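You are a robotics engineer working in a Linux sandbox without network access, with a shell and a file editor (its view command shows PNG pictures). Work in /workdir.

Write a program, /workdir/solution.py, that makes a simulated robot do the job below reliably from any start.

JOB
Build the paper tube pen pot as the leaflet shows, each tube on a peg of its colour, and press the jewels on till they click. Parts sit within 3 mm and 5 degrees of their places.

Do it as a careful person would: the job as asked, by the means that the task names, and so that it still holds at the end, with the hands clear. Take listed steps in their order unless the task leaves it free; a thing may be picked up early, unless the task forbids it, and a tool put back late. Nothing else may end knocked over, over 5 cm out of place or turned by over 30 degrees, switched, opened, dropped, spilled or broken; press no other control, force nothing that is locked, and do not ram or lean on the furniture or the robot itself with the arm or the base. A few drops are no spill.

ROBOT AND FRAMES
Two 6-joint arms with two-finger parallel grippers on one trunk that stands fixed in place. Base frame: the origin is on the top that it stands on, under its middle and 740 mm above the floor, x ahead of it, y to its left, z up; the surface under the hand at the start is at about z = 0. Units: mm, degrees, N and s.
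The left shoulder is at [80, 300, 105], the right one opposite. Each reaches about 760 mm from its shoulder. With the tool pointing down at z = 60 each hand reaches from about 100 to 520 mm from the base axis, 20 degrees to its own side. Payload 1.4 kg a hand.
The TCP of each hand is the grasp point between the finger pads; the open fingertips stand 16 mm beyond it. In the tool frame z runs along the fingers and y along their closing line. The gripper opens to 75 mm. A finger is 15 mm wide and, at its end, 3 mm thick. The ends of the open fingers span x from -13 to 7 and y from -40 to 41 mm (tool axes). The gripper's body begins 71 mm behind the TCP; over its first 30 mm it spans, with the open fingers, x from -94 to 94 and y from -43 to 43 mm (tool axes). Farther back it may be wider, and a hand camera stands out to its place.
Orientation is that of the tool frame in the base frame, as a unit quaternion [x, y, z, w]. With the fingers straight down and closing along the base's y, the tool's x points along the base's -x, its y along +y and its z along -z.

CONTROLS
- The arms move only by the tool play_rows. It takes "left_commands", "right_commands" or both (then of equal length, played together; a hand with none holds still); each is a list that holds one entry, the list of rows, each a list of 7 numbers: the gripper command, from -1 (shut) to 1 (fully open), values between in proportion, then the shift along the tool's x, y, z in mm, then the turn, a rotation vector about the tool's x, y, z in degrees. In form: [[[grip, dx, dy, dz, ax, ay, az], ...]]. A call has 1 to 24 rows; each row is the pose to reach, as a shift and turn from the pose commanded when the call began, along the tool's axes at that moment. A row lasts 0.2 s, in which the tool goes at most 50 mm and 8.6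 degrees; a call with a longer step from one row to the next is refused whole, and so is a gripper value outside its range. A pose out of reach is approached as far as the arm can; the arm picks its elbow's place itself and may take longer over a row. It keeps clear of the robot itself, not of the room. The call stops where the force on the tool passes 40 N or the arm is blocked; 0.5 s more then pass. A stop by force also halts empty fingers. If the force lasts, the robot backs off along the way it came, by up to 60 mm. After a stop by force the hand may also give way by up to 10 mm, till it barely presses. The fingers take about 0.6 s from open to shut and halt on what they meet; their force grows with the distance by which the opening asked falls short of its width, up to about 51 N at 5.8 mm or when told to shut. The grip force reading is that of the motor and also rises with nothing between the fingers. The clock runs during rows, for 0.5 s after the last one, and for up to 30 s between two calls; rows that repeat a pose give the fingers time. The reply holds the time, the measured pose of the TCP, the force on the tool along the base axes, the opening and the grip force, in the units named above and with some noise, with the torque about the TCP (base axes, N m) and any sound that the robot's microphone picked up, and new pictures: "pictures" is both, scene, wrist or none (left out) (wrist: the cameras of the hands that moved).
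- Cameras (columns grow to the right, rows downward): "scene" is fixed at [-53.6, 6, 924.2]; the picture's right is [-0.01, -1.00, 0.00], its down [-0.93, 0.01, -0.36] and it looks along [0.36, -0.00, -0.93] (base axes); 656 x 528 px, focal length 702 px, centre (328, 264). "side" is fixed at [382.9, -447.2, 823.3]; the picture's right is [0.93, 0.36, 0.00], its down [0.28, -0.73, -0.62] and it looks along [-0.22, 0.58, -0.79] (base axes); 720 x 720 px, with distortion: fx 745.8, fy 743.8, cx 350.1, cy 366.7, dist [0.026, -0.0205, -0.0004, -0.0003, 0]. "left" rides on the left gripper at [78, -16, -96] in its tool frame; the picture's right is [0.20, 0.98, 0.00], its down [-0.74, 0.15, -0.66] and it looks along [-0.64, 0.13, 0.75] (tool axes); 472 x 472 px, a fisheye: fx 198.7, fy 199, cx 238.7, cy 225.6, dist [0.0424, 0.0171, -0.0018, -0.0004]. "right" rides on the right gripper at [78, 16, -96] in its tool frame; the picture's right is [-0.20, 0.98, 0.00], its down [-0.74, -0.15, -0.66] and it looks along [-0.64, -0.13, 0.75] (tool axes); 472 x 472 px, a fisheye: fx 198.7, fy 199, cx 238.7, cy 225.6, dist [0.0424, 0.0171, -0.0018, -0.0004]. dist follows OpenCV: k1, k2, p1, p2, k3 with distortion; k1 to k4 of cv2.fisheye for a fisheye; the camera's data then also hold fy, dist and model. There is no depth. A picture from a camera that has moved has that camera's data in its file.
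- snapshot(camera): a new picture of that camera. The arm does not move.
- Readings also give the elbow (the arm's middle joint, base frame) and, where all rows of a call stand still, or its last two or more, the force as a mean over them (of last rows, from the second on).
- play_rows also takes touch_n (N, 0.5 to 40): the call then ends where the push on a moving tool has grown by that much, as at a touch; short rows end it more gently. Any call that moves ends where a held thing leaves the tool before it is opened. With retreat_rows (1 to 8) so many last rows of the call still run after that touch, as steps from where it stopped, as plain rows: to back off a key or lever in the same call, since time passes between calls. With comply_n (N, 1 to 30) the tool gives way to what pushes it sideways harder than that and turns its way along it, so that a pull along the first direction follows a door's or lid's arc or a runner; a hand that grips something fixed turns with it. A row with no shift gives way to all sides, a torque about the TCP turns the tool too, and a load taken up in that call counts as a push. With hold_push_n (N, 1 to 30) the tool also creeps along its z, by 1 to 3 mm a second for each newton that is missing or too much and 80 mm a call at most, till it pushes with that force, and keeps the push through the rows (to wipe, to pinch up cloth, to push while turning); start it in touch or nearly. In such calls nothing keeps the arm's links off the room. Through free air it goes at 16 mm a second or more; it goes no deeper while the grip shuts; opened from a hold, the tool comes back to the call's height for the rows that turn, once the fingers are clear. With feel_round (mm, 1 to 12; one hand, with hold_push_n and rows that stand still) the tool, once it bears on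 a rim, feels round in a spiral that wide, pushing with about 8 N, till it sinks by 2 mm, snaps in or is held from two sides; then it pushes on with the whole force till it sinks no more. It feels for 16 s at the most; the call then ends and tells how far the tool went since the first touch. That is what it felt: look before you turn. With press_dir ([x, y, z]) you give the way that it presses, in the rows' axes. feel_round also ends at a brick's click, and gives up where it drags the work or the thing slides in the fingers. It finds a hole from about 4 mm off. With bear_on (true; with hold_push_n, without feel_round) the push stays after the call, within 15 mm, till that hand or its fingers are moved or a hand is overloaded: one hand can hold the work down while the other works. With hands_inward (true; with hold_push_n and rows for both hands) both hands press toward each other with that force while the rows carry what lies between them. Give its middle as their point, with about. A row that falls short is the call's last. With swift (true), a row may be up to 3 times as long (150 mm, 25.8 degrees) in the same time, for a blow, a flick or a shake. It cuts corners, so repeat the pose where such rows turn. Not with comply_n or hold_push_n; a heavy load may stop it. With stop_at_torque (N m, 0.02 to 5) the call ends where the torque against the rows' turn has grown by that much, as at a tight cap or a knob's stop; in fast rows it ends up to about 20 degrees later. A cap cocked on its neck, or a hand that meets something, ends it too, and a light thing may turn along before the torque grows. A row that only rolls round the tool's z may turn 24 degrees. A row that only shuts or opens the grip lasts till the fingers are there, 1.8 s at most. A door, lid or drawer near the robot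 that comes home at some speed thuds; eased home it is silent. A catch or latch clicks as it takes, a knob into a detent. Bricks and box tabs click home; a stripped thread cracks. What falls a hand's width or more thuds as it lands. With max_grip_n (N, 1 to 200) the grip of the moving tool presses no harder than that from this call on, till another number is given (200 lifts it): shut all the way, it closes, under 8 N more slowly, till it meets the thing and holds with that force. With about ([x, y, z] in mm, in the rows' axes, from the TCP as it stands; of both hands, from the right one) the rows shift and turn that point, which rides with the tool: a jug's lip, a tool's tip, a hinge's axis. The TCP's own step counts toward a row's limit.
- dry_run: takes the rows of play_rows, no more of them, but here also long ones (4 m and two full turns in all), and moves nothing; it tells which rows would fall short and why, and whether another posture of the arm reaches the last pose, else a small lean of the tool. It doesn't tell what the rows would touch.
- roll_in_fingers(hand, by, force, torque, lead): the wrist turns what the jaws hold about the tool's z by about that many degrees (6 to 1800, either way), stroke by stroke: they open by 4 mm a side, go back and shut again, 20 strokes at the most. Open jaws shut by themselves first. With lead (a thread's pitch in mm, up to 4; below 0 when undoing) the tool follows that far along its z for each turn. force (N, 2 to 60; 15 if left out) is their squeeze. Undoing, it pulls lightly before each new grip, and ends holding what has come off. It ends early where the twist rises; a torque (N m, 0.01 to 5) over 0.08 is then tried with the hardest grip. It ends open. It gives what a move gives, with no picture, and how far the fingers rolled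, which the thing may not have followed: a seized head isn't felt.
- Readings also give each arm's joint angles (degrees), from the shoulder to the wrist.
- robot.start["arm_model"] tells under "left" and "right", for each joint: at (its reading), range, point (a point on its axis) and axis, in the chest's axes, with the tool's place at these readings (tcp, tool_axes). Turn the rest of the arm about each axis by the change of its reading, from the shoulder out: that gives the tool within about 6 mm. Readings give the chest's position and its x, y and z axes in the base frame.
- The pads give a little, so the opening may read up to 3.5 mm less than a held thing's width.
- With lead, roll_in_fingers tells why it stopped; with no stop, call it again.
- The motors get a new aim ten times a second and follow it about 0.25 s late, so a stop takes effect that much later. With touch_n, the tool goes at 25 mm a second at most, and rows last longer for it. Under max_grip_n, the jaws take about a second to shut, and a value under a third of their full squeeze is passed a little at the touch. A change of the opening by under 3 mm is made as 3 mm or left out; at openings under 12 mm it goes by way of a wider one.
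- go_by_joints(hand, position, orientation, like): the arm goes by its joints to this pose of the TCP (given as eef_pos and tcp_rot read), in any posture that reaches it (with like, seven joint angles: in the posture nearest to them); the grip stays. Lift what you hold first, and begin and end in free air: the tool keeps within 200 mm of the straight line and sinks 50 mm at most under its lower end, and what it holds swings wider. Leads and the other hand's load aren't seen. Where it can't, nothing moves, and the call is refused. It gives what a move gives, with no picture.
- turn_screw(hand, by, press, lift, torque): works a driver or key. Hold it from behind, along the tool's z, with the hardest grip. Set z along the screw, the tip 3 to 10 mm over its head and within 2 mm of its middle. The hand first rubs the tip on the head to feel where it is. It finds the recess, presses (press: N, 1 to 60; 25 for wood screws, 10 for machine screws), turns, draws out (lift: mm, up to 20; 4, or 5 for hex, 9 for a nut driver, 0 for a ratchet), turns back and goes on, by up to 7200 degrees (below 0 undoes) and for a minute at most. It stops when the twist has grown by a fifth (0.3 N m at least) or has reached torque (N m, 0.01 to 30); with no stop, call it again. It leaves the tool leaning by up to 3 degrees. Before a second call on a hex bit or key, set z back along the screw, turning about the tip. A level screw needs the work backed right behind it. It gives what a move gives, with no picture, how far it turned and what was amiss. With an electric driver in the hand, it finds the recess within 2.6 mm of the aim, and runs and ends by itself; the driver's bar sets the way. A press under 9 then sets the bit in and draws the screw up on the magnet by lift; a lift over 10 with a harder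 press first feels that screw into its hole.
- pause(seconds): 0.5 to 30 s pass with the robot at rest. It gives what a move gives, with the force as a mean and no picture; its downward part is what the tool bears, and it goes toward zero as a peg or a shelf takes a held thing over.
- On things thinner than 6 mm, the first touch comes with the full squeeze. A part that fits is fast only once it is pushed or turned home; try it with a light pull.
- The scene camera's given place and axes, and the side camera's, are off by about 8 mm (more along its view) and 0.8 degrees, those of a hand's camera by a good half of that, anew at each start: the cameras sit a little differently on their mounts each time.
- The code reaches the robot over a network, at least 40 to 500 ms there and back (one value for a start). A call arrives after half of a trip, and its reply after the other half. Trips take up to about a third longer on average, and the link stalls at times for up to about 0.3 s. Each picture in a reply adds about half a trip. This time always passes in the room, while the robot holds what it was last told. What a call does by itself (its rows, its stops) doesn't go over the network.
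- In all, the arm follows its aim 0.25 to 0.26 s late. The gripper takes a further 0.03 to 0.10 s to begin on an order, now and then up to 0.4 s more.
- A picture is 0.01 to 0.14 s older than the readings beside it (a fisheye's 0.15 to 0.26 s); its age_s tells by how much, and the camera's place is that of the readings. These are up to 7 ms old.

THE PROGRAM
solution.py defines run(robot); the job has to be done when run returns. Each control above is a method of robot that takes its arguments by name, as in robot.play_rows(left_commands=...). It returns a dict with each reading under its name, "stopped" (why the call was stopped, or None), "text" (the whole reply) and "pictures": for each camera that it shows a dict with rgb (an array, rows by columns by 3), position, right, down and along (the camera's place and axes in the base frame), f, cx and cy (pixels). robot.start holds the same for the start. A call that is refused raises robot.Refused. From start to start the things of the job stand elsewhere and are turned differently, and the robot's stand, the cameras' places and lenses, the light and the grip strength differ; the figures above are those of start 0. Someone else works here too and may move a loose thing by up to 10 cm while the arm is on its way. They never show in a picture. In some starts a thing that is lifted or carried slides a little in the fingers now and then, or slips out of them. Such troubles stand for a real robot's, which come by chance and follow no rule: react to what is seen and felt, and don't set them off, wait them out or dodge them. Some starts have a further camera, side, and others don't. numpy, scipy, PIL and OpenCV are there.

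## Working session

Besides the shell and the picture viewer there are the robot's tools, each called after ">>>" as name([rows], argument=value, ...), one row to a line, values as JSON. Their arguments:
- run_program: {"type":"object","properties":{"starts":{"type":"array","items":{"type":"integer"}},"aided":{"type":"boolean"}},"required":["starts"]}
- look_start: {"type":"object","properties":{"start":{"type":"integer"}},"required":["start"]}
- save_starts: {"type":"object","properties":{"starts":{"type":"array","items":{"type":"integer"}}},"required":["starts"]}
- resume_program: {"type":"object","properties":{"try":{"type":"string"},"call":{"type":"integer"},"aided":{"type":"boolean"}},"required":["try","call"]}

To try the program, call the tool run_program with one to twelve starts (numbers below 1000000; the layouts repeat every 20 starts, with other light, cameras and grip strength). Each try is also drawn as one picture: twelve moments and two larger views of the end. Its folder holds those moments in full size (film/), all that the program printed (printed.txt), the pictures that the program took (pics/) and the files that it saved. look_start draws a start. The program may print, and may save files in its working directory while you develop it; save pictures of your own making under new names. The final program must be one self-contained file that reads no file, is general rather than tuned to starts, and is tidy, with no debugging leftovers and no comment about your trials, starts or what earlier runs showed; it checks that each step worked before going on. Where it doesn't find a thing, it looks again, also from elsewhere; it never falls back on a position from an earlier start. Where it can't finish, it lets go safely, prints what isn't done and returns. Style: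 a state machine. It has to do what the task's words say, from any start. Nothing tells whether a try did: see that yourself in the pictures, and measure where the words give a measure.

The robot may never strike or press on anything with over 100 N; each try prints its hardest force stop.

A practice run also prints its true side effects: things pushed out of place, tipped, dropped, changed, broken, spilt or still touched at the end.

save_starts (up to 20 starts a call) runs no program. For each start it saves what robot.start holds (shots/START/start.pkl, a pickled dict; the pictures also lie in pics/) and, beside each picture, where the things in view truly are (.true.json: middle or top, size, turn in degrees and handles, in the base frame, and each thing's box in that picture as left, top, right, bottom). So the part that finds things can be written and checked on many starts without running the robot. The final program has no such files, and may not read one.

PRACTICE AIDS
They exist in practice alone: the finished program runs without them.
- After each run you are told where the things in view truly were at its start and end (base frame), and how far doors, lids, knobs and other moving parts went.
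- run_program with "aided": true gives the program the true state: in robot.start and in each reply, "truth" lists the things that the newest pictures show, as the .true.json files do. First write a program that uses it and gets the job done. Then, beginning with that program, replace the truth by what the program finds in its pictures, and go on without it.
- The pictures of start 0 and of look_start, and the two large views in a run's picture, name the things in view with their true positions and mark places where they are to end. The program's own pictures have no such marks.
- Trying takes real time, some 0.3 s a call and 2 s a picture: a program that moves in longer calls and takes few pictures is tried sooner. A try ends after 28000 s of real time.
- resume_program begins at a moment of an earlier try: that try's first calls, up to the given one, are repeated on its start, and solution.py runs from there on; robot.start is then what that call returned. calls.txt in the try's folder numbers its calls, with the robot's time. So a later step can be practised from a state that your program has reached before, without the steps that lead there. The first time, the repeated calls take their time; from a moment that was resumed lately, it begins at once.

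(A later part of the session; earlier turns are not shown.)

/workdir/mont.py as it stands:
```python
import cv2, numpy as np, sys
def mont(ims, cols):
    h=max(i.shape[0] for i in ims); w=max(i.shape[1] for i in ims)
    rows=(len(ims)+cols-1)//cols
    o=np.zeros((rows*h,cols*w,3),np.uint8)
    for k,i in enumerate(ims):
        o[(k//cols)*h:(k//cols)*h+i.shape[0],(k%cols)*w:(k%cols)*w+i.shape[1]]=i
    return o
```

```bash
cd /workdir && ls -la && cat build.sh && cat p1_core.py
```

```text
total 143772
drwxr-xr-x  8 agent agent      4096 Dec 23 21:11 .
drwxr-xr-x 22 root  root       4096 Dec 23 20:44 ..
drwxr-xr-x  2 agent agent      4096 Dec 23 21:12 __pycache__
-rwxr-xr-x  1 agent agent        48 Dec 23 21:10 build.sh
-rw-r--r--  1 agent agent      1336 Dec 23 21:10 dbg.py
-rw-r--r--  1 agent agent      1424 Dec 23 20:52 ex.py
-rw-r--r--  1 agent agent      1557 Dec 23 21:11 ex2.py
-rw-r--r--  1 agent agent 147077314 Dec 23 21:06 fcams.pkl
-rw-r--r--  1 agent agent      3808 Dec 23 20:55 lib0.py
-rw-r--r--  1 agent agent       318 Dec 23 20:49 mont.py
-rw-r--r--  1 agent agent     14529 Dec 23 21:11 p1_core.py
-rw-r--r--  1 agent agent      9444 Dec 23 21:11 p2_arm.py
drwxr-xr-x  2 agent agent      4096 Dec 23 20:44 pics
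-rw-r--r--  1 agent agent     23973 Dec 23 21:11 pot.py
drwxr-xr-x  9 agent agent      4096 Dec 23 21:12 runs
drwxr-xr-x 22 agent agent      4096 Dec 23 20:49 shots
-rw-r--r--  1 agent agent      1511 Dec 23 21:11 solution.py
drwxr-xr-x  3 agent agent      4096 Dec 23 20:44 start0
-rw-r--r--  1 agent agent       802 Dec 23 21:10 t1.py
-rw-r--r--  1 agent agent      1521 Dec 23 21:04 t2.py
-rw-r--r--  1 agent agent      2179 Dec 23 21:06 t3.py
-rw-r--r--  1 agent agent      2379 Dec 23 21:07 t4.py
drwxr-xr-x  2 agent agent      4096 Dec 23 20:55 v
-rw-r--r--  1 agent agent      4961 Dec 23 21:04 vis0.py
#!/bin/sh
cd /workdir; cat p[0-9]_*.py > pot.py
import copy

import cv2
import numpy as np
from scipy.optimize import least_squares
from scipy.spatial.transform import Rotation

# The kit, in mm, in the mat's frame: origin on the table under the pot's middle,
# u toward the leaflet, v to the left, z up.
MAT_Z = 8.0
MAT_U, MAT_V = (-80.0, 220.0), (-254.0, 254.0)
GRID_U, GRID_V, GRID = (-50.0, 200.0), (-215.0, 235.0), 50.0
BASE_HALF, BASE_Z = 60.0, 18.0
PEG_RING, PEG_Z = 41.0, 50.0
TUBE_R, TUBE_BORE, TUBE_LEN = 9.8, 7.6, 90.0
TIP_Z = 16.0
UP = np.array([0.0, 0.0, 1.0])
DOWN = np.diag([-1.0, 1.0, -1.0])

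# Outline of the open fingers as the left hand's camera sees it (tool axes).
FINGER_OUTLINE = np.array([
    [[7.5, -50.9, -29.7], [7.4, -44.1, -13.1], [6.7, -39.6, 14.5],
     [5.5, -37.5, 16.0], [-3.4, -37.1, 16.0], [-21.3, -37.2, -3.9]],
    [[-18.5, 37.6, 1.3], [-5.0, 37.6, 16.2], [5.4, 37.5, 16.0],
     [6.8, 39.4, 14.6], [7.8, 43.2, -13.0], [7.8, 49.5, -28.2]]])


class Trouble(Exception):
    """A step did not work."""


# ---------------------------------------------------------------- geometry

def turn(vector):
    return Rotation.from_rotvec(np.asarray(vector, float), degrees=True).as_matrix()


def turn_of(matrix):
    return Rotation.from_matrix(matrix).as_rotvec(degrees=True)


def pose(place, axes=np.eye(3)):
    out = np.eye(4)
    out[:3, :3], out[:3, 3] = axes, place
    return out


def inverse(t):
    return pose(-t[:3, :3].T @ t[:3, 3], t[:3, :3].T)


def apply(t, points):
    return np.asarray(points, float) @ t[:3, :3].T + t[:3, 3]


def shifted(t, by):
    return pose(t[:3, 3] + by, t[:3, :3])


def nudged(t, by):
    """Shift by[:3] and turn by[3:] about the pose's own origin, along the outer axes."""
    return pose(t[:3, 3] + by[:3], turn(by[3:]) @ t[:3, :3])


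def gap(a, b):
    """The nudge that takes pose a to pose b."""
    return np.r_[b[:3, 3] - a[:3, 3], turn_of(b[:3, :3] @ a[:3, :3].T)]


def tool_axes(heading, pitch):
    """Fingers down and leaning by pitch toward heading, closing level."""
    return turn([0, 0, heading]) @ turn([0, -pitch, 0]) @ DOWN


def unit(v):
    return v / (np.linalg.norm(v, axis=-1, keepdims=True) + 1e-12)


def circle(radius, z=0.0, count=24, start=0.0):
    a = np.radians(start) + np.arange(count) * 2 * np.pi / count
    return np.stack([radius * np.cos(a), radius * np.sin(a), np.full(count, z)], -1)


def wrap(angle, period=360.0):
    return (angle + period / 2) % period - period / 2


# ---------------------------------------------------------------- cameras

def sample(image, pixels):
    pixels = np.asarray(pixels, np.float32)
    flat = pixels.reshape(-1, 2)
    padded = np.vstack([flat, np.zeros((1000 - len(flat) % 1000, 2), np.float32)])
    out = cv2.remap(image, padded.reshape(-1, 1000, 2), None, cv2.INTER_LINEAR)
    out = out.reshape((-1,) + image.shape[2:])[:len(flat)]
    return out.reshape(pixels.shape[:-1] + image.shape[2:])


class View:
    """A picture with its lens and the camera's pose."""

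    def __init__(self, picture):
        self.rgb = picture["rgb"].astype(np.float32)
        axes = np.array([picture["right"], picture["down"], picture["along"]], float).T
        self.pose = pose(picture["position"], Rotation.from_matrix(axes).as_matrix())
        self.focal = np.array([picture["f"], picture.get("fy", picture["f"])])
        self.centre = np.array([picture["cx"], picture["cy"]])
        self.dist = np.r_[picture.get("dist", []), np.zeros(5)][:5]
        self.fisheye = picture.get("model") == "fisheye"

    def at(self, new_pose):
        other = copy.copy(self)
        other.pose = new_pose
        return other

    @property
    def eye(self):
        return self.pose[:3, 3]

    def _bend(self, x, y):
        k, r2 = self.dist, x * x + y * y
        return (1 + r2 * (k[0] + r2 * (k[1] + r2 * k[4])),
                2 * k[2] * x * y + k[3] * (r2 + 2 * x * x),
                k[2] * (r2 + 2 * y * y) + 2 * k[3] * x * y)

    def _stretch(self, angle):
        k, a2 = self.dist, np.minimum(angle * angle, 2.5)
        return 1 + a2 * (k[0] + a2 * (k[1] + a2 * (k[2] + a2 * k[3])))

    def project(self, points):
        v = (np.asarray(points, float) - self.eye) @ self.pose[:3, :3]
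        if self.fisheye:
            r = np.hypot(v[..., 0], v[..., 1]) + 1e-9
            angle = np.arctan2(r, v[..., 2])
            flat = v[..., :2] * (angle * self._stretch(angle) / r)[..., None]
        else:
            x, y = v[..., 0] / v[..., 2], v[..., 1] / v[..., 2]
            gain, dx, dy = self._bend(x, y)
            flat = np.stack([x * gain + dx, y * gain + dy], -1)
        return flat * self.focal + self.centre

    def own_rays(self, pixels):
        flat = (np.asarray(pixels, float) - self.centre) / self.focal
        if self.fisheye:
            angle = r = np.hypot(flat[..., 0], flat[..., 1]) + 1e-9
            for _ in range(8):
                angle = r / self._stretch(angle)
            return np.concatenate([flat * (np.sin(angle) / r)[..., None], np.cos(angle)[..., None]], -1)
        x, y = flat[..., 0], flat[..., 1]
        for _ in range(6):
            gain, dx, dy = self._bend(x, y)
            x, y = (flat[..., 0] - dx) / gain, (flat[..., 1] - dy) / gain
        return unit(np.stack([x, y, np.ones_like(x)], -1))

    def on_level(self, pixels, z):
        rays = self.own_rays(pixels) @ self.pose[:3, :3].T
        return self.eye + rays * ((z - self.eye[2]) / np.minimum(rays[..., 2], -1e-3))[..., None]

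    def shows(self, pixels):
        size = np.array(self.rgb.shape[1::-1])
        inside = ((pixels > 2) & (pixels < size - 3)).all(-1)
        if self.fisheye:
            inside &= np.linalg.norm(pixels - self.centre, axis=-1) < 0.49 * size[0]
        return inside

    def colours(self, points):
        return sample(self.rgb, self.project(points))


# ---------------------------------------------------------------- where a camera is, by the mat's grid

def is_mat_blue(c):
    r, g, b = c[..., 0], c[..., 1], c[..., 2]
    return (b > 1.25 * r + 4) & (g > 1.1 * r) & (b > 1.1 * g) & (g - r > 0.25 * (b - r))


def on_open_mat(p, margin=0.0):
    u, v = p[..., 0], p[..., 1]
    return ((u > MAT_U[0] + margin) & (u < MAT_U[1] - margin) & (np.abs(v) < MAT_V[1] - margin)
            & (np.maximum(np.abs(u), np.abs(v)) > BASE_HALF - 3))


class GridMarks:
    """The thin light lines on blue in one picture, as rays in the camera's axes."""

    def __init__(self, view):
        smooth = cv2.GaussianBlur(view.rgb, (0, 0), 0.8)
        light = np.log(cv2.GaussianBlur(view.rgb @ np.float32([0.6, 0.4, 0]), (0, 0), 1.0) + 12)
        d1, d2 = np.float32([[-0.5, 0, 0.5]]), np.float32([[1, -2, 1]])
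        gx, gy, xx, yy = (cv2.filter2D(light, -1, k) for k in (d1, d1.T, d2, d2.T))
        xy = cv2.filter2D(gx, -1, d1.T)
        bend = (xx + yy) / 2 - np.hypot((xx - yy) / 2, xy)
        at = np.nonzero(bend < -0.02)
        angle = 0.5 * np.arctan2(-2 * xy[at], (yy - xx)[at])
        normal = np.stack([np.cos(angle), np.sin(angle)], -1)
        step = -((gx[at] * normal[:, 0] + gy[at] * normal[:, 1]) / bend[at])[:, None] * normal
        pixels = np.stack(at[::-1], -1) + step
        a, b, mid = (sample(smooth, pixels + s * normal) for s in (2.7, -2.7, 0))
        good = ((np.abs(step).max(1) < 0.55) & is_mat_blue(a) & is_mat_blue(b)
                & (mid[:, 0] > np.maximum(a[:, 0], b[:, 0]) + 3)
                & (np.abs(np.log((a[:, 2] + 5) / (b[:, 2] + 5))) < 0.2))
        pixels, normal = pixels[good], normal[good]
        self.count = len(pixels)
        self.rays = np.array([view.own_rays(pixels + s) for s in (0, 0.5 * normal, normal[:, ::-1] * [0.5, -0.5])])
        blue = cv2.erode(is_mat_blue(smooth).astype(np.uint8), np.ones((3, 3), np.uint8))
        self.blue = view.own_rays(np.argwhere(blue[::6, ::6])[:, ::-1] * 6.0)

    @staticmethod
    def hits(places, axes, rays):
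        v = rays @ np.swapaxes(axes, 1, 2)
        return v * ((MAT_Z - places[:, 2:3]) / np.minimum(v[..., 2], -0.01))[..., None]

    def settle(self, places, axes, scales, count=None):
        """Pull several guesses of the camera's pose onto the grid; rate each."""
        rays = self.rays[:, np.linspace(0, self.count - 1, min(count or self.count, self.count)).astype(int)]
        prior = np.diag([15.0 ** -2] * 3 + [5.0 ** -2] * 3)
        x = np.zeros((len(places), 6))
        for scale in scales:
            p, r = places + x[:, :3], turn(x[:, 3:]) @ axes
            v, across, along = (self.hits(p, r, k) for k in rays)
            across, along, spot = 2 * (across - v), 2 * (along - v), p[:, None] + v
            runs_u = np.abs(along[..., 0]) > np.abs(along[..., 1])
            value, step_a, step_b, reach = (np.where(runs_u, k[..., 1], k[..., 0]) for k in (spot, across, along, v))
            first, last = (np.where(runs_u, GRID_V[i], GRID_U[i]) for i in (0, 1))
            line = np.clip(first + np.round((value - first) / GRID) * GRID, first, last)
            per_pixel = np.hypot(step_a, step_b) + 1e-6
            miss = (value - line) / per_pixel
            slope = np.stack([~runs_u, runs_u, -reach / v[..., 2]], -1)
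            jac = np.concatenate([slope, np.radians(np.cross(v, slope))], -1) / per_pixel[..., None]
            usable = on_open_mat(spot, 13) & (np.abs(step_b) < 0.45 * np.hypot(along[..., 0], along[..., 1]))
            weighted = np.swapaxes(jac * (4 * usable / (1 + (miss / scale) ** 2) ** 2)[..., None], 1, 2)
            info = weighted @ jac + prior
            x = x - np.linalg.solve(info, weighted @ miss[..., None] + (x @ prior)[..., None])[..., 0]
        p, r = places + x[:, :3], turn(x[:, 3:]) @ axes
        return p, r, (usable & (np.abs(miss) < 0.8)).mean(1), info

    def blue_share(self, places, axes):
        return on_open_mat(places[:, None] + self.hits(places, axes, self.blue), -4).mean(1)

    def best(self, places, axes, handicap=0.0):
        """(pose, covariance) of the guess that fits best, or None."""
        if self.count < 80:
            return None
        p, r, share, _ = self.settle(places, axes, (6, 6, 4, 3, 2, 1.2, 0.8), 250)
        k = np.argmax(share + self.blue_share(p, r) - (handicap(p, r) if handicap else 0))
        p, r, share, info = self.settle(p[k:k + 1], r[k:k + 1], (1.5, 1, 0.7, 0.6, 0.6))
        if share[0] < 0.55 or share[0] * self.count < 70:
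            return None
        return pose(p[0], r[0]), np.linalg.inv(info[0])


def find_mat(view):
    """The mat's pose in the base frame, from a fixed camera; None if it isn't seen."""
    marks = GridMarks(view)
    if marks.count < 150:
        return None
    eye, axes = view.eye[None], view.pose[None, :3, :3]
    spots, _, ahead = (eye + marks.hits(eye, axes, k)[0] for k in marks.rays)
    along = ahead - spots
    heading = np.degrees(np.angle(np.exp(4j * np.arctan2(along[:, 1], along[:, 0])).sum())) / 4
    guesses = []
    for quarter in range(4):
        r = turn([0, 0, heading + 90 * quarter])
        own, runs = spots @ r, np.abs(along @ r)
        middle = np.median(own, 0)
        origin = []
        for i, first in enumerate((GRID_U[0], GRID_V[0])):
            phase = np.angle(np.exp(2j * np.pi * own[runs[:, i] < runs[:, 1 - i], i] / GRID).sum())
            zero = phase * GRID / (2 * np.pi) - first
            origin.append(zero + GRID * (np.round((middle[i] - zero) / GRID) + np.arange(-5, 6)))
        guesses += [pose(r @ [u, v, 0], r) for u in origin[0] for v in origin[1]]
    eyes = np.array([inverse(g) @ view.pose for g in guesses])
    eyes = eyes[np.argsort(-marks.blue_share(eyes[:, :3, 3], eyes[:, :3, :3]))[:12]]
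    found = marks.best(eyes[:, :3, 3], eyes[:, :3, :3])
    if found is None:
        return None
    mat = view.pose @ inverse(found[0])
    level = turn([0, 0, np.degrees(np.arctan2(mat[1, 0], mat[0, 0]))])
    return pose((view.eye - level @ found[0][:3, 3]) * [1, 1, 0], level)


def locate(view, pivot, wide):
    """The camera's true pose near view.pose, which is mostly wrong by a turn about pivot."""
    angles = np.array([-6, -3, 0, 3, 6.0]) if wide else np.array([-1.5, 0, 1.5])
    turns = turn(np.stack(np.meshgrid(angles, angles, angles), -1).reshape(-1, 3))
    places, axes = pivot + turns @ (view.eye - pivot), turns @ view.pose[:3, :3]
    own_pivot = apply(inverse(view.pose), pivot)
    marks = GridMarks(view)

    def handicap(p, r):
        return (np.linalg.norm(p + r @ own_pivot - pivot, axis=1) / (250.0 if wide else 60.0)) ** 2

    found = marks.best(places, axes, handicap)
    if found is not None and wide:
        steps = np.array([[u, v, 0] for u in (0, -GRID, GRID) for v in (0, -GRID, GRID)])
        found = marks.best(found[0][:3, 3] + steps, np.tile(found[0][:3, :3], (9, 1, 1)), handicap)
    return found


def fit_mount(view, mirror):
    """The hand camera's true pose on the tool, from the open fingers' outline in view."""
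    spots, runs = [], []
    for finger in FINGER_OUTLINE * [1, mirror, 1]:
        for a, b in zip(finger[:-1], finger[1:]):
            count = int(np.clip(np.linalg.norm(b - a) / 1.5, 3, 10))
            spots.append(a + (np.arange(count)[:, None] + 0.5) / count * (b - a))
            runs.append(np.tile(unit(b - a), (count, 1)))
    spots, runs = np.vstack(spots), np.vstack(runs)
    normal = mirror * unit(view.project(spots + 0.1 * runs) - view.project(spots))[:, ::-1] * [1, -1]
    light = cv2.GaussianBlur(view.rgb.max(2), (0, 0), 0.6)
    logs = np.log(light + 10)
    wide = np.arange(-12, 12.1, 1.0)
    tries = np.stack(np.meshgrid(wide, wide, np.arange(-15, 15.1, 3)), -1).reshape(-1, 3) @ view.pose[:3, :3].T
    pixels = view.project(spots[None] - tries[:, None])
    rating = np.clip(sample(logs, pixels + 1.5 * normal) - sample(logs, pixels - 1.5 * normal), -0.3, 0.5).mean(1)
    x = np.r_[tries[np.argmax(rating)], 0, 0, 0]
    steps = np.arange(-2.5, 2.51, 0.25)
    for _ in range(3):
        pixels = view.at(nudged(view.pose, x)).project(spots)
        profile = sample(light, pixels[:, None] + steps[:, None] * normal[:, None])
        rise = np.maximum(np.diff(profile, axis=1), 0) ** 2
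        edge = pixels + ((rise * (steps[1:] - 0.125)).sum(1) / (rise.sum(1) + 1e-6))[:, None] * normal
        weight = np.clip((profile[:, -1] - profile[:, 0]) / 25, 0, 1)

        def misses(y):
            off = ((view.at(nudged(view.pose, y)).project(spots) - edge) * normal).sum(1)
            return np.r_[weight * off / 0.3, y[:3] / 20, y[3:] / 0.2]

        x = least_squares(misses, x, loss="cauchy").x
    return nudged(view.pose, x), rating.max()
```

```bash
cd /workdir && cat p2_arm.py && cat ex2.py && cat dbg.py && cat solution.py
```

```text
# ---------------------------------------------------------------- arms

class Chain:
    """An arm's links, from the robot's arm model, in the base frame."""

    def __init__(self, model, chest):
        used = [i for i, (low, high) in enumerate(model["range"]) if high > low]
        self.range = np.array(model["range"], float)[used]
        self.at = np.array(model["at"], float)[used]
        self.points = np.array(model["point"], float)[used] + chest
        self.axes = unit(np.array(model["axis"], float)[used])
        self.tool = pose(np.array(model["tcp"]) + chest,
                         Rotation.from_matrix(np.array(model["tool_axes"]).T).as_matrix())
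        self.used = used
        self.square = np.array([0, 0, 90, 90, 90, 0.0])
        tool, p, a = self.forward(self.square)
        self.foot = p[0]
        self.signs = np.sign([a[0, 2], a[1, 1], a[2, 1], a[3, 1], a[4, 0], a[5, 2]])
        wrist = np.array([p[5, 0], p[5, 1], p[4, 2]])
        self.wrist = apply(inverse(tool), wrist)
        self.shoulder, self.upper, self.fore, self.neck = (
            complex(d[0], d[2]) for d in (p[1] - p[0], p[2] - p[1], p[3] - p[2], wrist - p[3]))

    def forward(self, joints):
        """Tool pose, and a point and the axis of each joint."""
        t, points, axes = np.eye(4), [], []
        for point, axis, angle in zip(self.points, self.axes, joints - self.at):
            points.append(apply(t, point))
            axes.append(t[:3, :3] @ axis)
            r = cv2.Rodrigues(axis * np.radians(angle))[0]
            t = t @ pose(point - r @ point, r)
        return t @ self.tool, np.array(points), np.array(axes)

    def solve(self, tools):
        """For tool poses: joint angles, degrees to the nearest limit, and elbow, forearm's end and wrist."""
        wrist = tools[:, :3, 3] + tools[:, :3, :3] @ self.wrist
        d = wrist - self.foot
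        swing = np.arctan2(d[:, 1], d[:, 0])
        own = turn(np.degrees(-swing)[:, None] * UP) @ tools[:, :3, :3] @ DOWN
        pitch = np.arctan2(own[:, 0, 2], own[:, 2, 2])
        lean = -np.arcsin(np.clip(own[:, 1, 2], -1, 1))
        roll = np.arctan2(own[:, 1, 0], own[:, 1, 1])
        end = np.hypot(d[:, 0], d[:, 1]) + 1j * d[:, 2] - self.neck * np.exp(-1j * pitch)
        span = end - self.shoulder
        cosine = (abs(span) ** 2 + abs(self.upper) ** 2 - abs(self.fore) ** 2) / (2 * abs(span) * abs(self.upper))
        upper = abs(self.upper) * np.exp(1j * (np.angle(span) + np.arccos(np.clip(cosine, -1, 1))))
        first, second = -np.angle(upper / self.upper), -np.angle((span - upper) / self.fore)
        turns = np.stack([swing, first, second - first, pitch - second, lean, roll], -1)
        joints = self.square + self.signs * np.degrees(turns)
        room = np.minimum(joints - self.range[:, 0], self.range[:, 1] - joints).min(1)
        room = np.where(np.abs(cosine) < 0.98, room, -90.0)
        elbow, end = (self.foot + np.stack([k.real * np.cos(swing), k.real * np.sin(swing), k.imag], -1)
                      for k in (self.shoulder + upper, end))
        return joints, room, np.stack([elbow, end, wrist], 1)


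class Drift:
    """How the tool's true pose departs from the read one, learnt from the hand's pictures."""

    SPREAD = np.r_[[1.5] * 6, [0.4] * 3, [2.0] * 3, [2.0] * 3, [10.0] * 3, [0.8] * 3]
    LOCAL = np.diag([0.8 ** 2] * 3 + [0.15 ** 2] * 3)
    PLAY = np.diag([0.5 ** 2] * 3 + [0.1 ** 2] * 3)

    def __init__(self, chain):
        self.chain, self.seen, self.weights = chain, [], None

    def _terms(self, read):
        joints = self.chain.solve(read[None])[0][0]
        _, points, axes = self.chain.forward(joints)
        place, r, eye, none = read[:3, 3], read[:3, :3], np.eye(3), np.zeros((3, 3))
        by_joint = np.hstack([np.radians(np.cross(axes, place - points)), axes])
        sag = by_joint[1:4] * np.linalg.norm((place - points[1:4])[:, :2], axis=1)[:, None] / 200
        columns = np.vstack([by_joint, sag, np.hstack([r.T, none]), np.hstack([none, r.T]), np.hstack([eye, none]),
                             np.hstack([np.radians(np.cross(eye, place - [280, 0, 0])), eye])])
        return columns.T * self.SPREAD, joints

    def _link(self, terms, joints):
        near = np.exp(-(((joints[:, None] - self.joints[None]) / 18.0) ** 2).sum(-1) / 2)
        return terms @ self.terms.T + np.kron(near, self.LOCAL)

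    def learn(self, read, true, doubt):
        self.seen = self.seen[-39:] + [(*self._terms(read), gap(read, true), doubt + self.PLAY)]
        self.terms = np.vstack([s[0] for s in self.seen])
        self.joints = np.array([s[1] for s in self.seen])
        link = self._link(self.terms, self.joints)
        for i, s in enumerate(self.seen):
            link[6 * i:6 * i + 6, 6 * i:6 * i + 6] += s[3]
        self.weights = np.linalg.solve(link, np.concatenate([s[2] for s in self.seen]))

    def error(self, read):
        if self.weights is None:
            return np.zeros(6)
        terms, joints = self._terms(read)
        return self._link(terms, joints[None]) @ self.weights

    def true_of(self, read):
        return nudged(read, self.error(read))

    def read_of(self, true):
        read = true
        for _ in range(3):
            read = nudged(true, -self.error(read))
        return read


class Arm:
    """One arm, moved by true tool poses in the mat's frame."""

    def __init__(self, robot, name):
        self.robot, self.name = robot, name
        self.side = 1 if name == "left" else -1
        self.chain = Chain(robot.start["arm_model"][name], np.array(robot.start["chest position"]))
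        self.drift = Drift(self.chain)
        self.mat = np.eye(4)
        self.reply = robot.start
        self.command = self.read
        self.grip = 1.0
        self.given_mount = self.mount = inverse(self.read) @ View(robot.start["pictures"][name]).pose
        self.tool = self.read

    def reading(self, what):
        return self.reply[f"{self.name}_{what}"]

    @property
    def read(self):
        return pose(self.reading("eef_pos"), Rotation.from_quat(self.reading("tcp_rot")).as_matrix())

    def command_for(self, tool):
        return self.drift.read_of(self.mat @ tool)

    def play(self, commands, opening=None, speed=35.0, rest=0, look=False, **options):
        """Run through commands (base frame, as read); returns why it was stopped, if it was."""
        if opening is not None:
            self.grip = float(np.clip(opening / 37.5 - 1, -1, 1))
        stations, last = [], self.command
        for goal in commands:
            d = gap(last, goal)
            count = int(max(1, np.ceil(np.linalg.norm(d[:3]) / speed), np.ceil(np.linalg.norm(d[3:]) / 7)))
            stations += [nudged(last, d * k / count) for k in range(1, count + 1)]
            last = goal
        stations += [last] * (rest if stations else max(rest, 1))
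        while stations:
            now, stations = stations[:24], stations[24:]
            steps = [inverse(self.command) @ t for t in now]
            rows = [[self.grip, *map(float, t[:3, 3]), *map(float, turn_of(t[:3, :3]))] for t in steps]
            self.reply = self.robot.play_rows(**{f"{self.name}_commands": [rows]}, **options,
                                              pictures="wrist" if look and not stations else "none")
            self.command = now[-1]
            if self.reply["stopped"]:
                self.command = self.read
                break
        self.tool = inverse(self.mat) @ self.drift.true_of(self.read)
        return self.reply["stopped"]

    def go(self, *tools, **options):
        return self.play([self.command_for(t) for t in tools], **options)

    def step(self, tool, **options):
        """A short move, reckoned from where the tool is now known to be."""
        return self.play([self.mat @ nudged(inverse(self.mat) @ self.command, gap(self.tool, tool))], **options)

    def picture(self):
        if self.name not in self.reply.get("pictures", {}):
            self.reply = self.robot.snapshot(camera=self.name)
        return View(self.reply["pictures"][self.name])

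    def calibrate(self, views):
        """Find the camera's place on the tool in pictures of the open fingers, then learn from them."""
        mean = views[0].at(self.given_mount)
        mean.rgb = np.mean([v.rgb for v in views], 0)
        self.mount, rating = fit_mount(mean, self.side)
        return rating > 0.3 and any([self.see(v) for v in views])

    def see(self, view=None):
        """The hand's newest picture, posed by the grid, which also corrects self.tool; None if the grid is lost."""
        view = view or self.picture()
        read = view.pose @ inverse(self.given_mount)
        guess = inverse(self.mat) @ self.drift.true_of(read)
        view = view.at(guess @ self.mount)
        found = locate(view, guess[:3, 3], wide=False) if len(self.drift.seen) > 1 else None
        found = found or locate(view, guess[:3, 3], wide=True)
        if found is None:
            return None
        tool = found[0] @ inverse(self.mount)
        lever = np.eye(6)
        lever[:3, 3:] = np.radians(np.cross(np.eye(3), tool[:3, 3] - found[0][:3, 3])).T
        carry = np.kron(np.eye(2), self.mat[:3, :3]) @ lever
        self.drift.learn(read, self.mat @ tool, 2 * carry @ found[1] @ carry.T)
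        self.surprise, self.doubt = gap(guess, tool), np.sqrt(np.diag(lever @ found[1] @ lever.T))
        self.tool = tool
        return view.at(found[0])
from pot import *
import pickle
np.set_printoptions(suppress=True,linewidth=200,precision=1)
LOG=[]
def rep(a,tag,goal=None,v=None):
    r=a.reply
    print(f"{tag:10s} t={r['time_s']:.0f} tool={a.tool[:3,3]} "+(f"miss={gap(goal,a.tool)} " if goal is not None else '')+(f"surp={a.surprise} " if v is not None else '')+f"F={a.reading('contact_force')} op={a.reading('opening')} gf={a.reading('grip_force')} stop={r['stopped']}", [l for l in r['text'].split('\n') if not l.startswith(('left','right','chest','time'))] or '')
    if v is not None:
        v2=copy.copy(v); v2.rgb=v.rgb.astype(np.uint8); LOG.append((tag,v2,a.tool.copy(),a.reading('opening')))
def look(a,tag,goal=None):
    v=a.see()
    if v is None: print(tag,'LOST'); v=a.picture().at(a.tool@a.mount)
    rep(a,tag,goal,v); return v
def dump(): pickle.dump(LOG,open('log.pkl','wb'))
def az(a,p):
    d=np.array(p)-apply(inverse(a.mat),a.chain.foot); return np.degrees(np.arctan2(d[1],d[0]))
def setup(robot,names=('left','right')):
    mat=find_mat(View(robot.start['pictures']['scene'])); arms={}
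    for n in names:
        a=arms[n]=Arm(robot,n); a.mat=mat; s=a.side; vs=[]
        a.go(pose(apply(inverse(mat),[370,s*298,190]),mat[:3,:3].T@tool_axes(0,18)))
        for p,dh,pi in (([110,s*200,190],0,20),([30,s*170,185],-s*25,18),([20,s*50,190],s*10,25)):
            a.go(pose(p,tool_axes(az(a,p)+dh,pi)),rest=1,look=True); vs.append(a.picture())
        print(a.calibrate(vs),gap(a.given_mount,a.mount))
        p=[110,s*230,200]; a.go(pose(p,tool_axes(az(a,p),22)))
    return arms
import cv2, json, pickle, numpy as np
from mont import mont
np.set_printoptions(suppress=True,linewidth=200,precision=2)
def load(f):
    d=json.load(open(f+'.json')); d['rgb']=cv2.imread(f+'.png')[...,::-1].copy(); return d
def save(f,rgb): cv2.imwrite(f,np.ascontiguousarray(np.clip(rgb,0,255).astype(np.uint8)[...,::-1]))
def big(v,sc=2,gam=.75): return (255*(np.clip(cv2.resize(v.rgb,None,fx=sc,fy=sc,interpolation=cv2.INTER_CUBIC),0,255)/255)**gam).astype(np.uint8)
def dots(im,uv,col,sc=2,r=0):
    for p in np.reshape(uv,(-1,2)):
        if np.isfinite(p).all() and abs(p).max()<3000: cv2.circle(im,tuple(np.round((p+.5)*sc-.5).astype(int).tolist()),r,col,-1 if r==0 else 1)
def ortho(v,u0,u1,v0,v1,z,res):
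    X,Y=np.meshgrid(np.arange(u1,u0,-res),np.arange(v1,v0,-res),indexing='ij')
    uv=v.project(np.stack([X,Y,np.full(X.shape,z,float)],-1)).astype(np.float32)
    return np.clip(cv2.remap(v.rgb,uv[...,0],uv[...,1],cv2.INTER_CUBIC),0,255).astype(np.uint8)
def label(im,t): cv2.putText(im,str(t),(5,20),0,.6,(255,0,0),2); return im
def start(s): return pickle.load(open(f'/workdir/shots/{s}/start.pkl','rb'))
def truth(s):
    import glob; th={}
    for f in glob.glob(f'/workdir/shots/{s}/pics/*.true.json'):
        for t in json.load(open(f))['things']: th[(t['name'],tuple(t['centre']))]=t
    return list(th.values())
import sys,os
sys.path.insert(0,'/workdir')
from ex2 import *
def run(robot):
    a=setup(robot,('left',))['left']
    for spot,ang in (([15,168,0],105),([-40,221,0],75)):
        spot=np.array(spot,float)
        R=tool_axes(az(a,spot),22)
        g=pose(spot+[0,0,96],R)
        t=shifted(g,[0,0,40]); a.go(shifted(g,[0,0,100]),t,opening=40,rest=1,look=True); look(a,'above',t)
        a.step(g,speed=20,rest=1,look=True); look(a,'around',g)
        a.step(g,rest=1,look=True); look(a,'around2',g)
        a.play([],opening=0,rest=3,max_grip_n=10,look=True); look(a,'shut',g)
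        held=inverse(a.tool)@pose(spot+[0,0,8]); print(held[:3,3])
        t=shifted(a.tool,[0,0,15]); a.step(t,speed=10,rest=1,look=True); look(a,'lift15',t)
        t=shifted(a.tool,[0,0,45]); a.step(t,speed=15,rest=1,look=True); look(a,'lift60',t)
        peg=41*np.array([np.cos(np.radians(ang)),np.sin(np.radians(ang)),0])
        Rp=turn([0,0,az(a,peg)-az(a,spot)])
        at=lambda z:pose(peg+[0,0,z],Rp)@inverse(held)
        a.go(shifted(a.tool,[0,0,50]),at(118),rest=1,look=True); look(a,'over',at(118))
        a.go(at(60),speed=20,rest=1,look=True); look(a,'hover',at(60))
        a.step(at(56),rest=1,look=True); look(a,'hover2',at(56))
        a.step(at(32),speed=8,touch_n=6,rest=1,look=True); look(a,'down',at(32))
        a.play([],opening=32,rest=3,look=True); look(a,'open')
        t=shifted(a.tool,[0,0,50]); a.step(t,speed=20,rest=1,look=True); look(a,'up',t)
        a.go(shifted(a.tool,[0,0,20]))
    dump()
```

```bash
cd /workdir && cat runs/007_start0/printed.txt | cut -c1-260; cat runs/007_start0/calls.txt | head -60 | cut -c1-200; cat mont.py; nproc; python3 -c "import cv2,scipy,numpy;print(cv2.__version__,scipy.__version__,numpy.__version__)"
```

```text
True [-5.6 -4.9  4.6  0.   0.1  0.1]
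above      t=12 tool=[ 13.5 167.5 135.8] miss=[-1.5 -0.5 -0.2 -0.   0.  -0.1] surp=[ 0.  -0.2  0.4 -0.1 -0.2  0. ] F=[0.7, -0.7, 1.5] op=39.9 gf=0.0 stop=None 
around     t=14 tool=[ 14.8 167.8  95.8] miss=[-0.2 -0.2 -0.2 -0.  -0.2 -0.1] surp=[ 0.2 -0.3 -0.5 -0.1 -0.2 -0. ] F=[-0.2, -0.3, -0.8] op=39.9 gf=0.0 stop=None 
around2    t=15 tool=[ 14.9 167.8  95.4] miss=[-0.1 -0.2 -0.6  0.  -0.  -0.1] surp=[ 0.  -0.3 -0.2 -0.   0.  -0.1] F=[-0.7, -0.5, 0.1] op=39.9 gf=0.0 stop=None 
shut       t=18 tool=[ 16.1 168.   95.9] miss=[ 1.1 -0.  -0.1  0.1 -0.  -0. ] surp=[-0.  -0.2 -0.1  0.  -0.1 -0. ] F=[-0.6, 0.0, 0.3] op=18.3 gf=11.9 stop=None 
[33.9 -0.6 81.1]
lift15     t=20 tool=[ 16.3 168.2 110.4] miss=[ 0.1  0.2 -0.5  0.1  0.1 -0. ] surp=[-0.1 -0.2 -0.2  0.   0.  -0.1] F=[0.5, 0.8, -0.2] op=18.3 gf=11.3 stop=None 
lift60     t=22 tool=[ 16.6 168.3 156.5] miss=[ 0.3  0.1  1.2 -0.  -0.   0. ] surp=[-0.1  0.2  0.3  0.   0.  -0. ] F=[0.2, 0.3, -0.7] op=18.3 gf=12.1 stop=None 
over       t=24 tool=[ -8.7  39.6 205.2] miss=[ 1.   0.5 -0.7  0.5 -0.   0.3] surp=[ 0.4  0.4 -0.1  0.1 -0.1  0.1] F=[-0.8, 1.1, -0.4] op=18.3 gf=11.6 stop=None 
hover      t=26 tool=[ -8.6  38.9 148.5] miss=[ 1.  -0.1  0.6  0.2 -0.   0.2] surp=[ 0.8 -1.1 -0.3  0.  -0.1 -0.1] F=[0.8, 0.6, 1.0] op=18.3 gf=10.7 stop=None 
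hover2     t=27 tool=[ -9.7  39.2 143.1] miss=[-0.1  0.2 -0.7 -0.1  0.1 -0.3] surp=[ 0.2  0.3 -0.1  0.  -0.   0. ] F=[-0.5, 0.7, 0.4] op=18.3 gf=11.1 stop=None 
down       t=30 tool=[-10.2  38.8 120.1] miss=[-0.6 -0.2  0.3 -0.2  0.3  0.2] surp=[ 0.2 -0.2  0.2 -0.1  0.   0.1] F=[0.1, -0.2, -0.5] op=18.3 gf=11.7 stop=None 
open       t=32 tool=[-10.4  39.4 119.8] surp=[ 0.4  0.   0.1 -0.   0.   0.1] F=[0.8, -0.3, 0.9] op=32.3 gf=0.1 stop=None 
up         t=33 tool=[ -9.3  37.5 169. ] miss=[ 1.1 -1.9 -0.8 -0.3 -0.5 -0.1] surp=[ 0.5  0.3  0.2 -0.1 -0.   0.1] F=[-0.5, 0.7, 0.7] op=32.3 gf=0.0 stop=None 
above      t=37 tool=[-41.  222.  136.2] miss=[-1.   1.   0.2  0.2 -0.   0.1] surp=[-0.2  0.5  0.4  0.  -0.1  0. ] F=[1.5, -0.8, 1.2] op=40.3 gf=0.1 stop=None 
around     t=39 tool=[-39.5 220.1 107.9] miss=[ 0.5 -0.9 11.9 -0.2  0.   0.3] surp=[ 0.   0.   0.1 -0.1  0.1 -0. ] F=[2.4, -0.6, 5.4] op=40.3 gf=0.1 stop=None 
around2    t=40 tool=[-39.6 220.  107.7] miss=[ 0.4 -1.  11.7 -0.2  0.   0.4] surp=[ 0.  -0.  -0.2 -0.1  0.   0. ] F=[2.7, -1.7, 5.9] op=40.3 gf=0.1 stop=None 
shut       t=43 tool=[-39.7 219.  107.3] miss=[ 0.3 -2.  11.3 -0.8 -0.2  0.6] surp=[-0.2 -0.2  0.  -0.   0.   0.1] F=[2.9, -1.2, 8.0] op=18.3 gf=9.6 stop=None 
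[38.4  3.3 91.6]
lift15     t=45 tool=[-39.8 218.9 120.4] miss=[-0.1 -0.1 -2.   0.1  0.  -0.1] surp=[ 0.1  0.2 -0.4 -0.   0.   0.1] F=[-0.6, -0.5, -0.8] op=18.3 gf=10.0 stop=None 
lift60     t=47 tool=[-40.1 220.  165.9] miss=[-0.3  1.1  0.5  0.4 -0.1 -0.7] surp=[-0.3 -0.3  0.2 -0.   0.  -0.2] F=[-0.1, -0.7, -1.0] op=18.3 gf=9.8 stop=None 
over       t=50 tool=[ 10.5  37.9 239.5] miss=[ 0.8  0.1 22.1  0.  -0.3  0.7] surp=[ 0.3  0.4  0.4  0.  -0.2  0.1] F=[-0.2, -0.3, -0.7] op=18.3 gf=9.8 stop=None 
hover      t=52 tool=[ 10.9  37.5 180.8] miss=[ 1.3 -0.3 21.5  0.1 -0.2  0.7] surp=[ 0.9  0.   0.4  0.  -0.1  0.2] F=[1.1, -0.4, 0.5] op=18.3 gf=10.0 stop=None 
hover2     t=53 tool=[  8.9  37.9 155.7] miss=[-0.8  0.1  0.4 -0.2  0.  -0.3] surp=[-0.2 -0.1  0.1  0.1 -0.1 -0.1] F=[0.8, -0.5, 1.2] op=18.3 gf=10.4 stop=None 
down       t=55 tool=[  9.4  37.7 131.9] miss=[-0.3 -0.1  0.5 -0.1  0.3 -0.2] surp=[-0.8 -0.3 -0.2  0.  -0.  -0.1] F=[-1.0, -1.4, 0.0] op=18.3 gf=9.7 stop=None 
open       t=57 tool=[  9.6  37.6 131.7] surp=[-0.5 -0.1 -0.1  0.  -0.  -0.1] F=[-0.6, -0.5, -0.3] op=32.1 gf=0.0 stop=None 
up         t=59 tool=[  9.4  37.7 182.2] miss=[-0.2  0.   0.5 -0.1 -0.1  0. ] surp=[-0.  -0.  -0.3 -0.  -0.1 -0. ] F=[-0.5, 0.7, -0.9] op=32.1 gf=0.0 stop=None 
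1 1.4 s play_rows
2 2.9 s play_rows
3 5.3 s play_rows
4 7.3 s play_rows
5 9.8 s play_rows
6 12.0 s play_rows
7 13.7 s play_rows
8 15.1 s play_rows
9 18.2 s play_rows
10 19.8 s play_rows
11 21.7 s play_rows
12 24.1 s play_rows
13 26.0 s play_rows
14 27.4 s play_rows
15 29.6 s play_rows
16 31.5 s play_rows
17 33.3 s play_rows
18 34.6 s play_rows
19 37.2 s play_rows
20 38.9 s play_rows
21 40.1 s play_rows
22 43.2 s play_rows
23 44.8 s play_rows
24 46.7 s play_rows
25 49.7 s play_rows
26 51.6 s play_rows
27 53.0 s play_rows
28 55.2 s play_rows
29 57.1 s play_rows
30 58.9 s play_rows
31 60.4 s play_rows
import cv2, numpy as np, sys
def mont(ims, cols):
    h=max(i.shape[0] for i in ims); w=max(i.shape[1] for i in ims)
    rows=(len(ims)+cols-1)//cols
    o=np.zeros((rows*h,cols*w,3),np.uint8)
    for k,i in enumerate(ims):
        o[(k//cols)*h:(k//cols)*h+i.shape[0],(k%cols)*w:(k%cols)*w+i.shape[1]]=i
    return o
2
4.12.0 1.16.1 2.3.5
```

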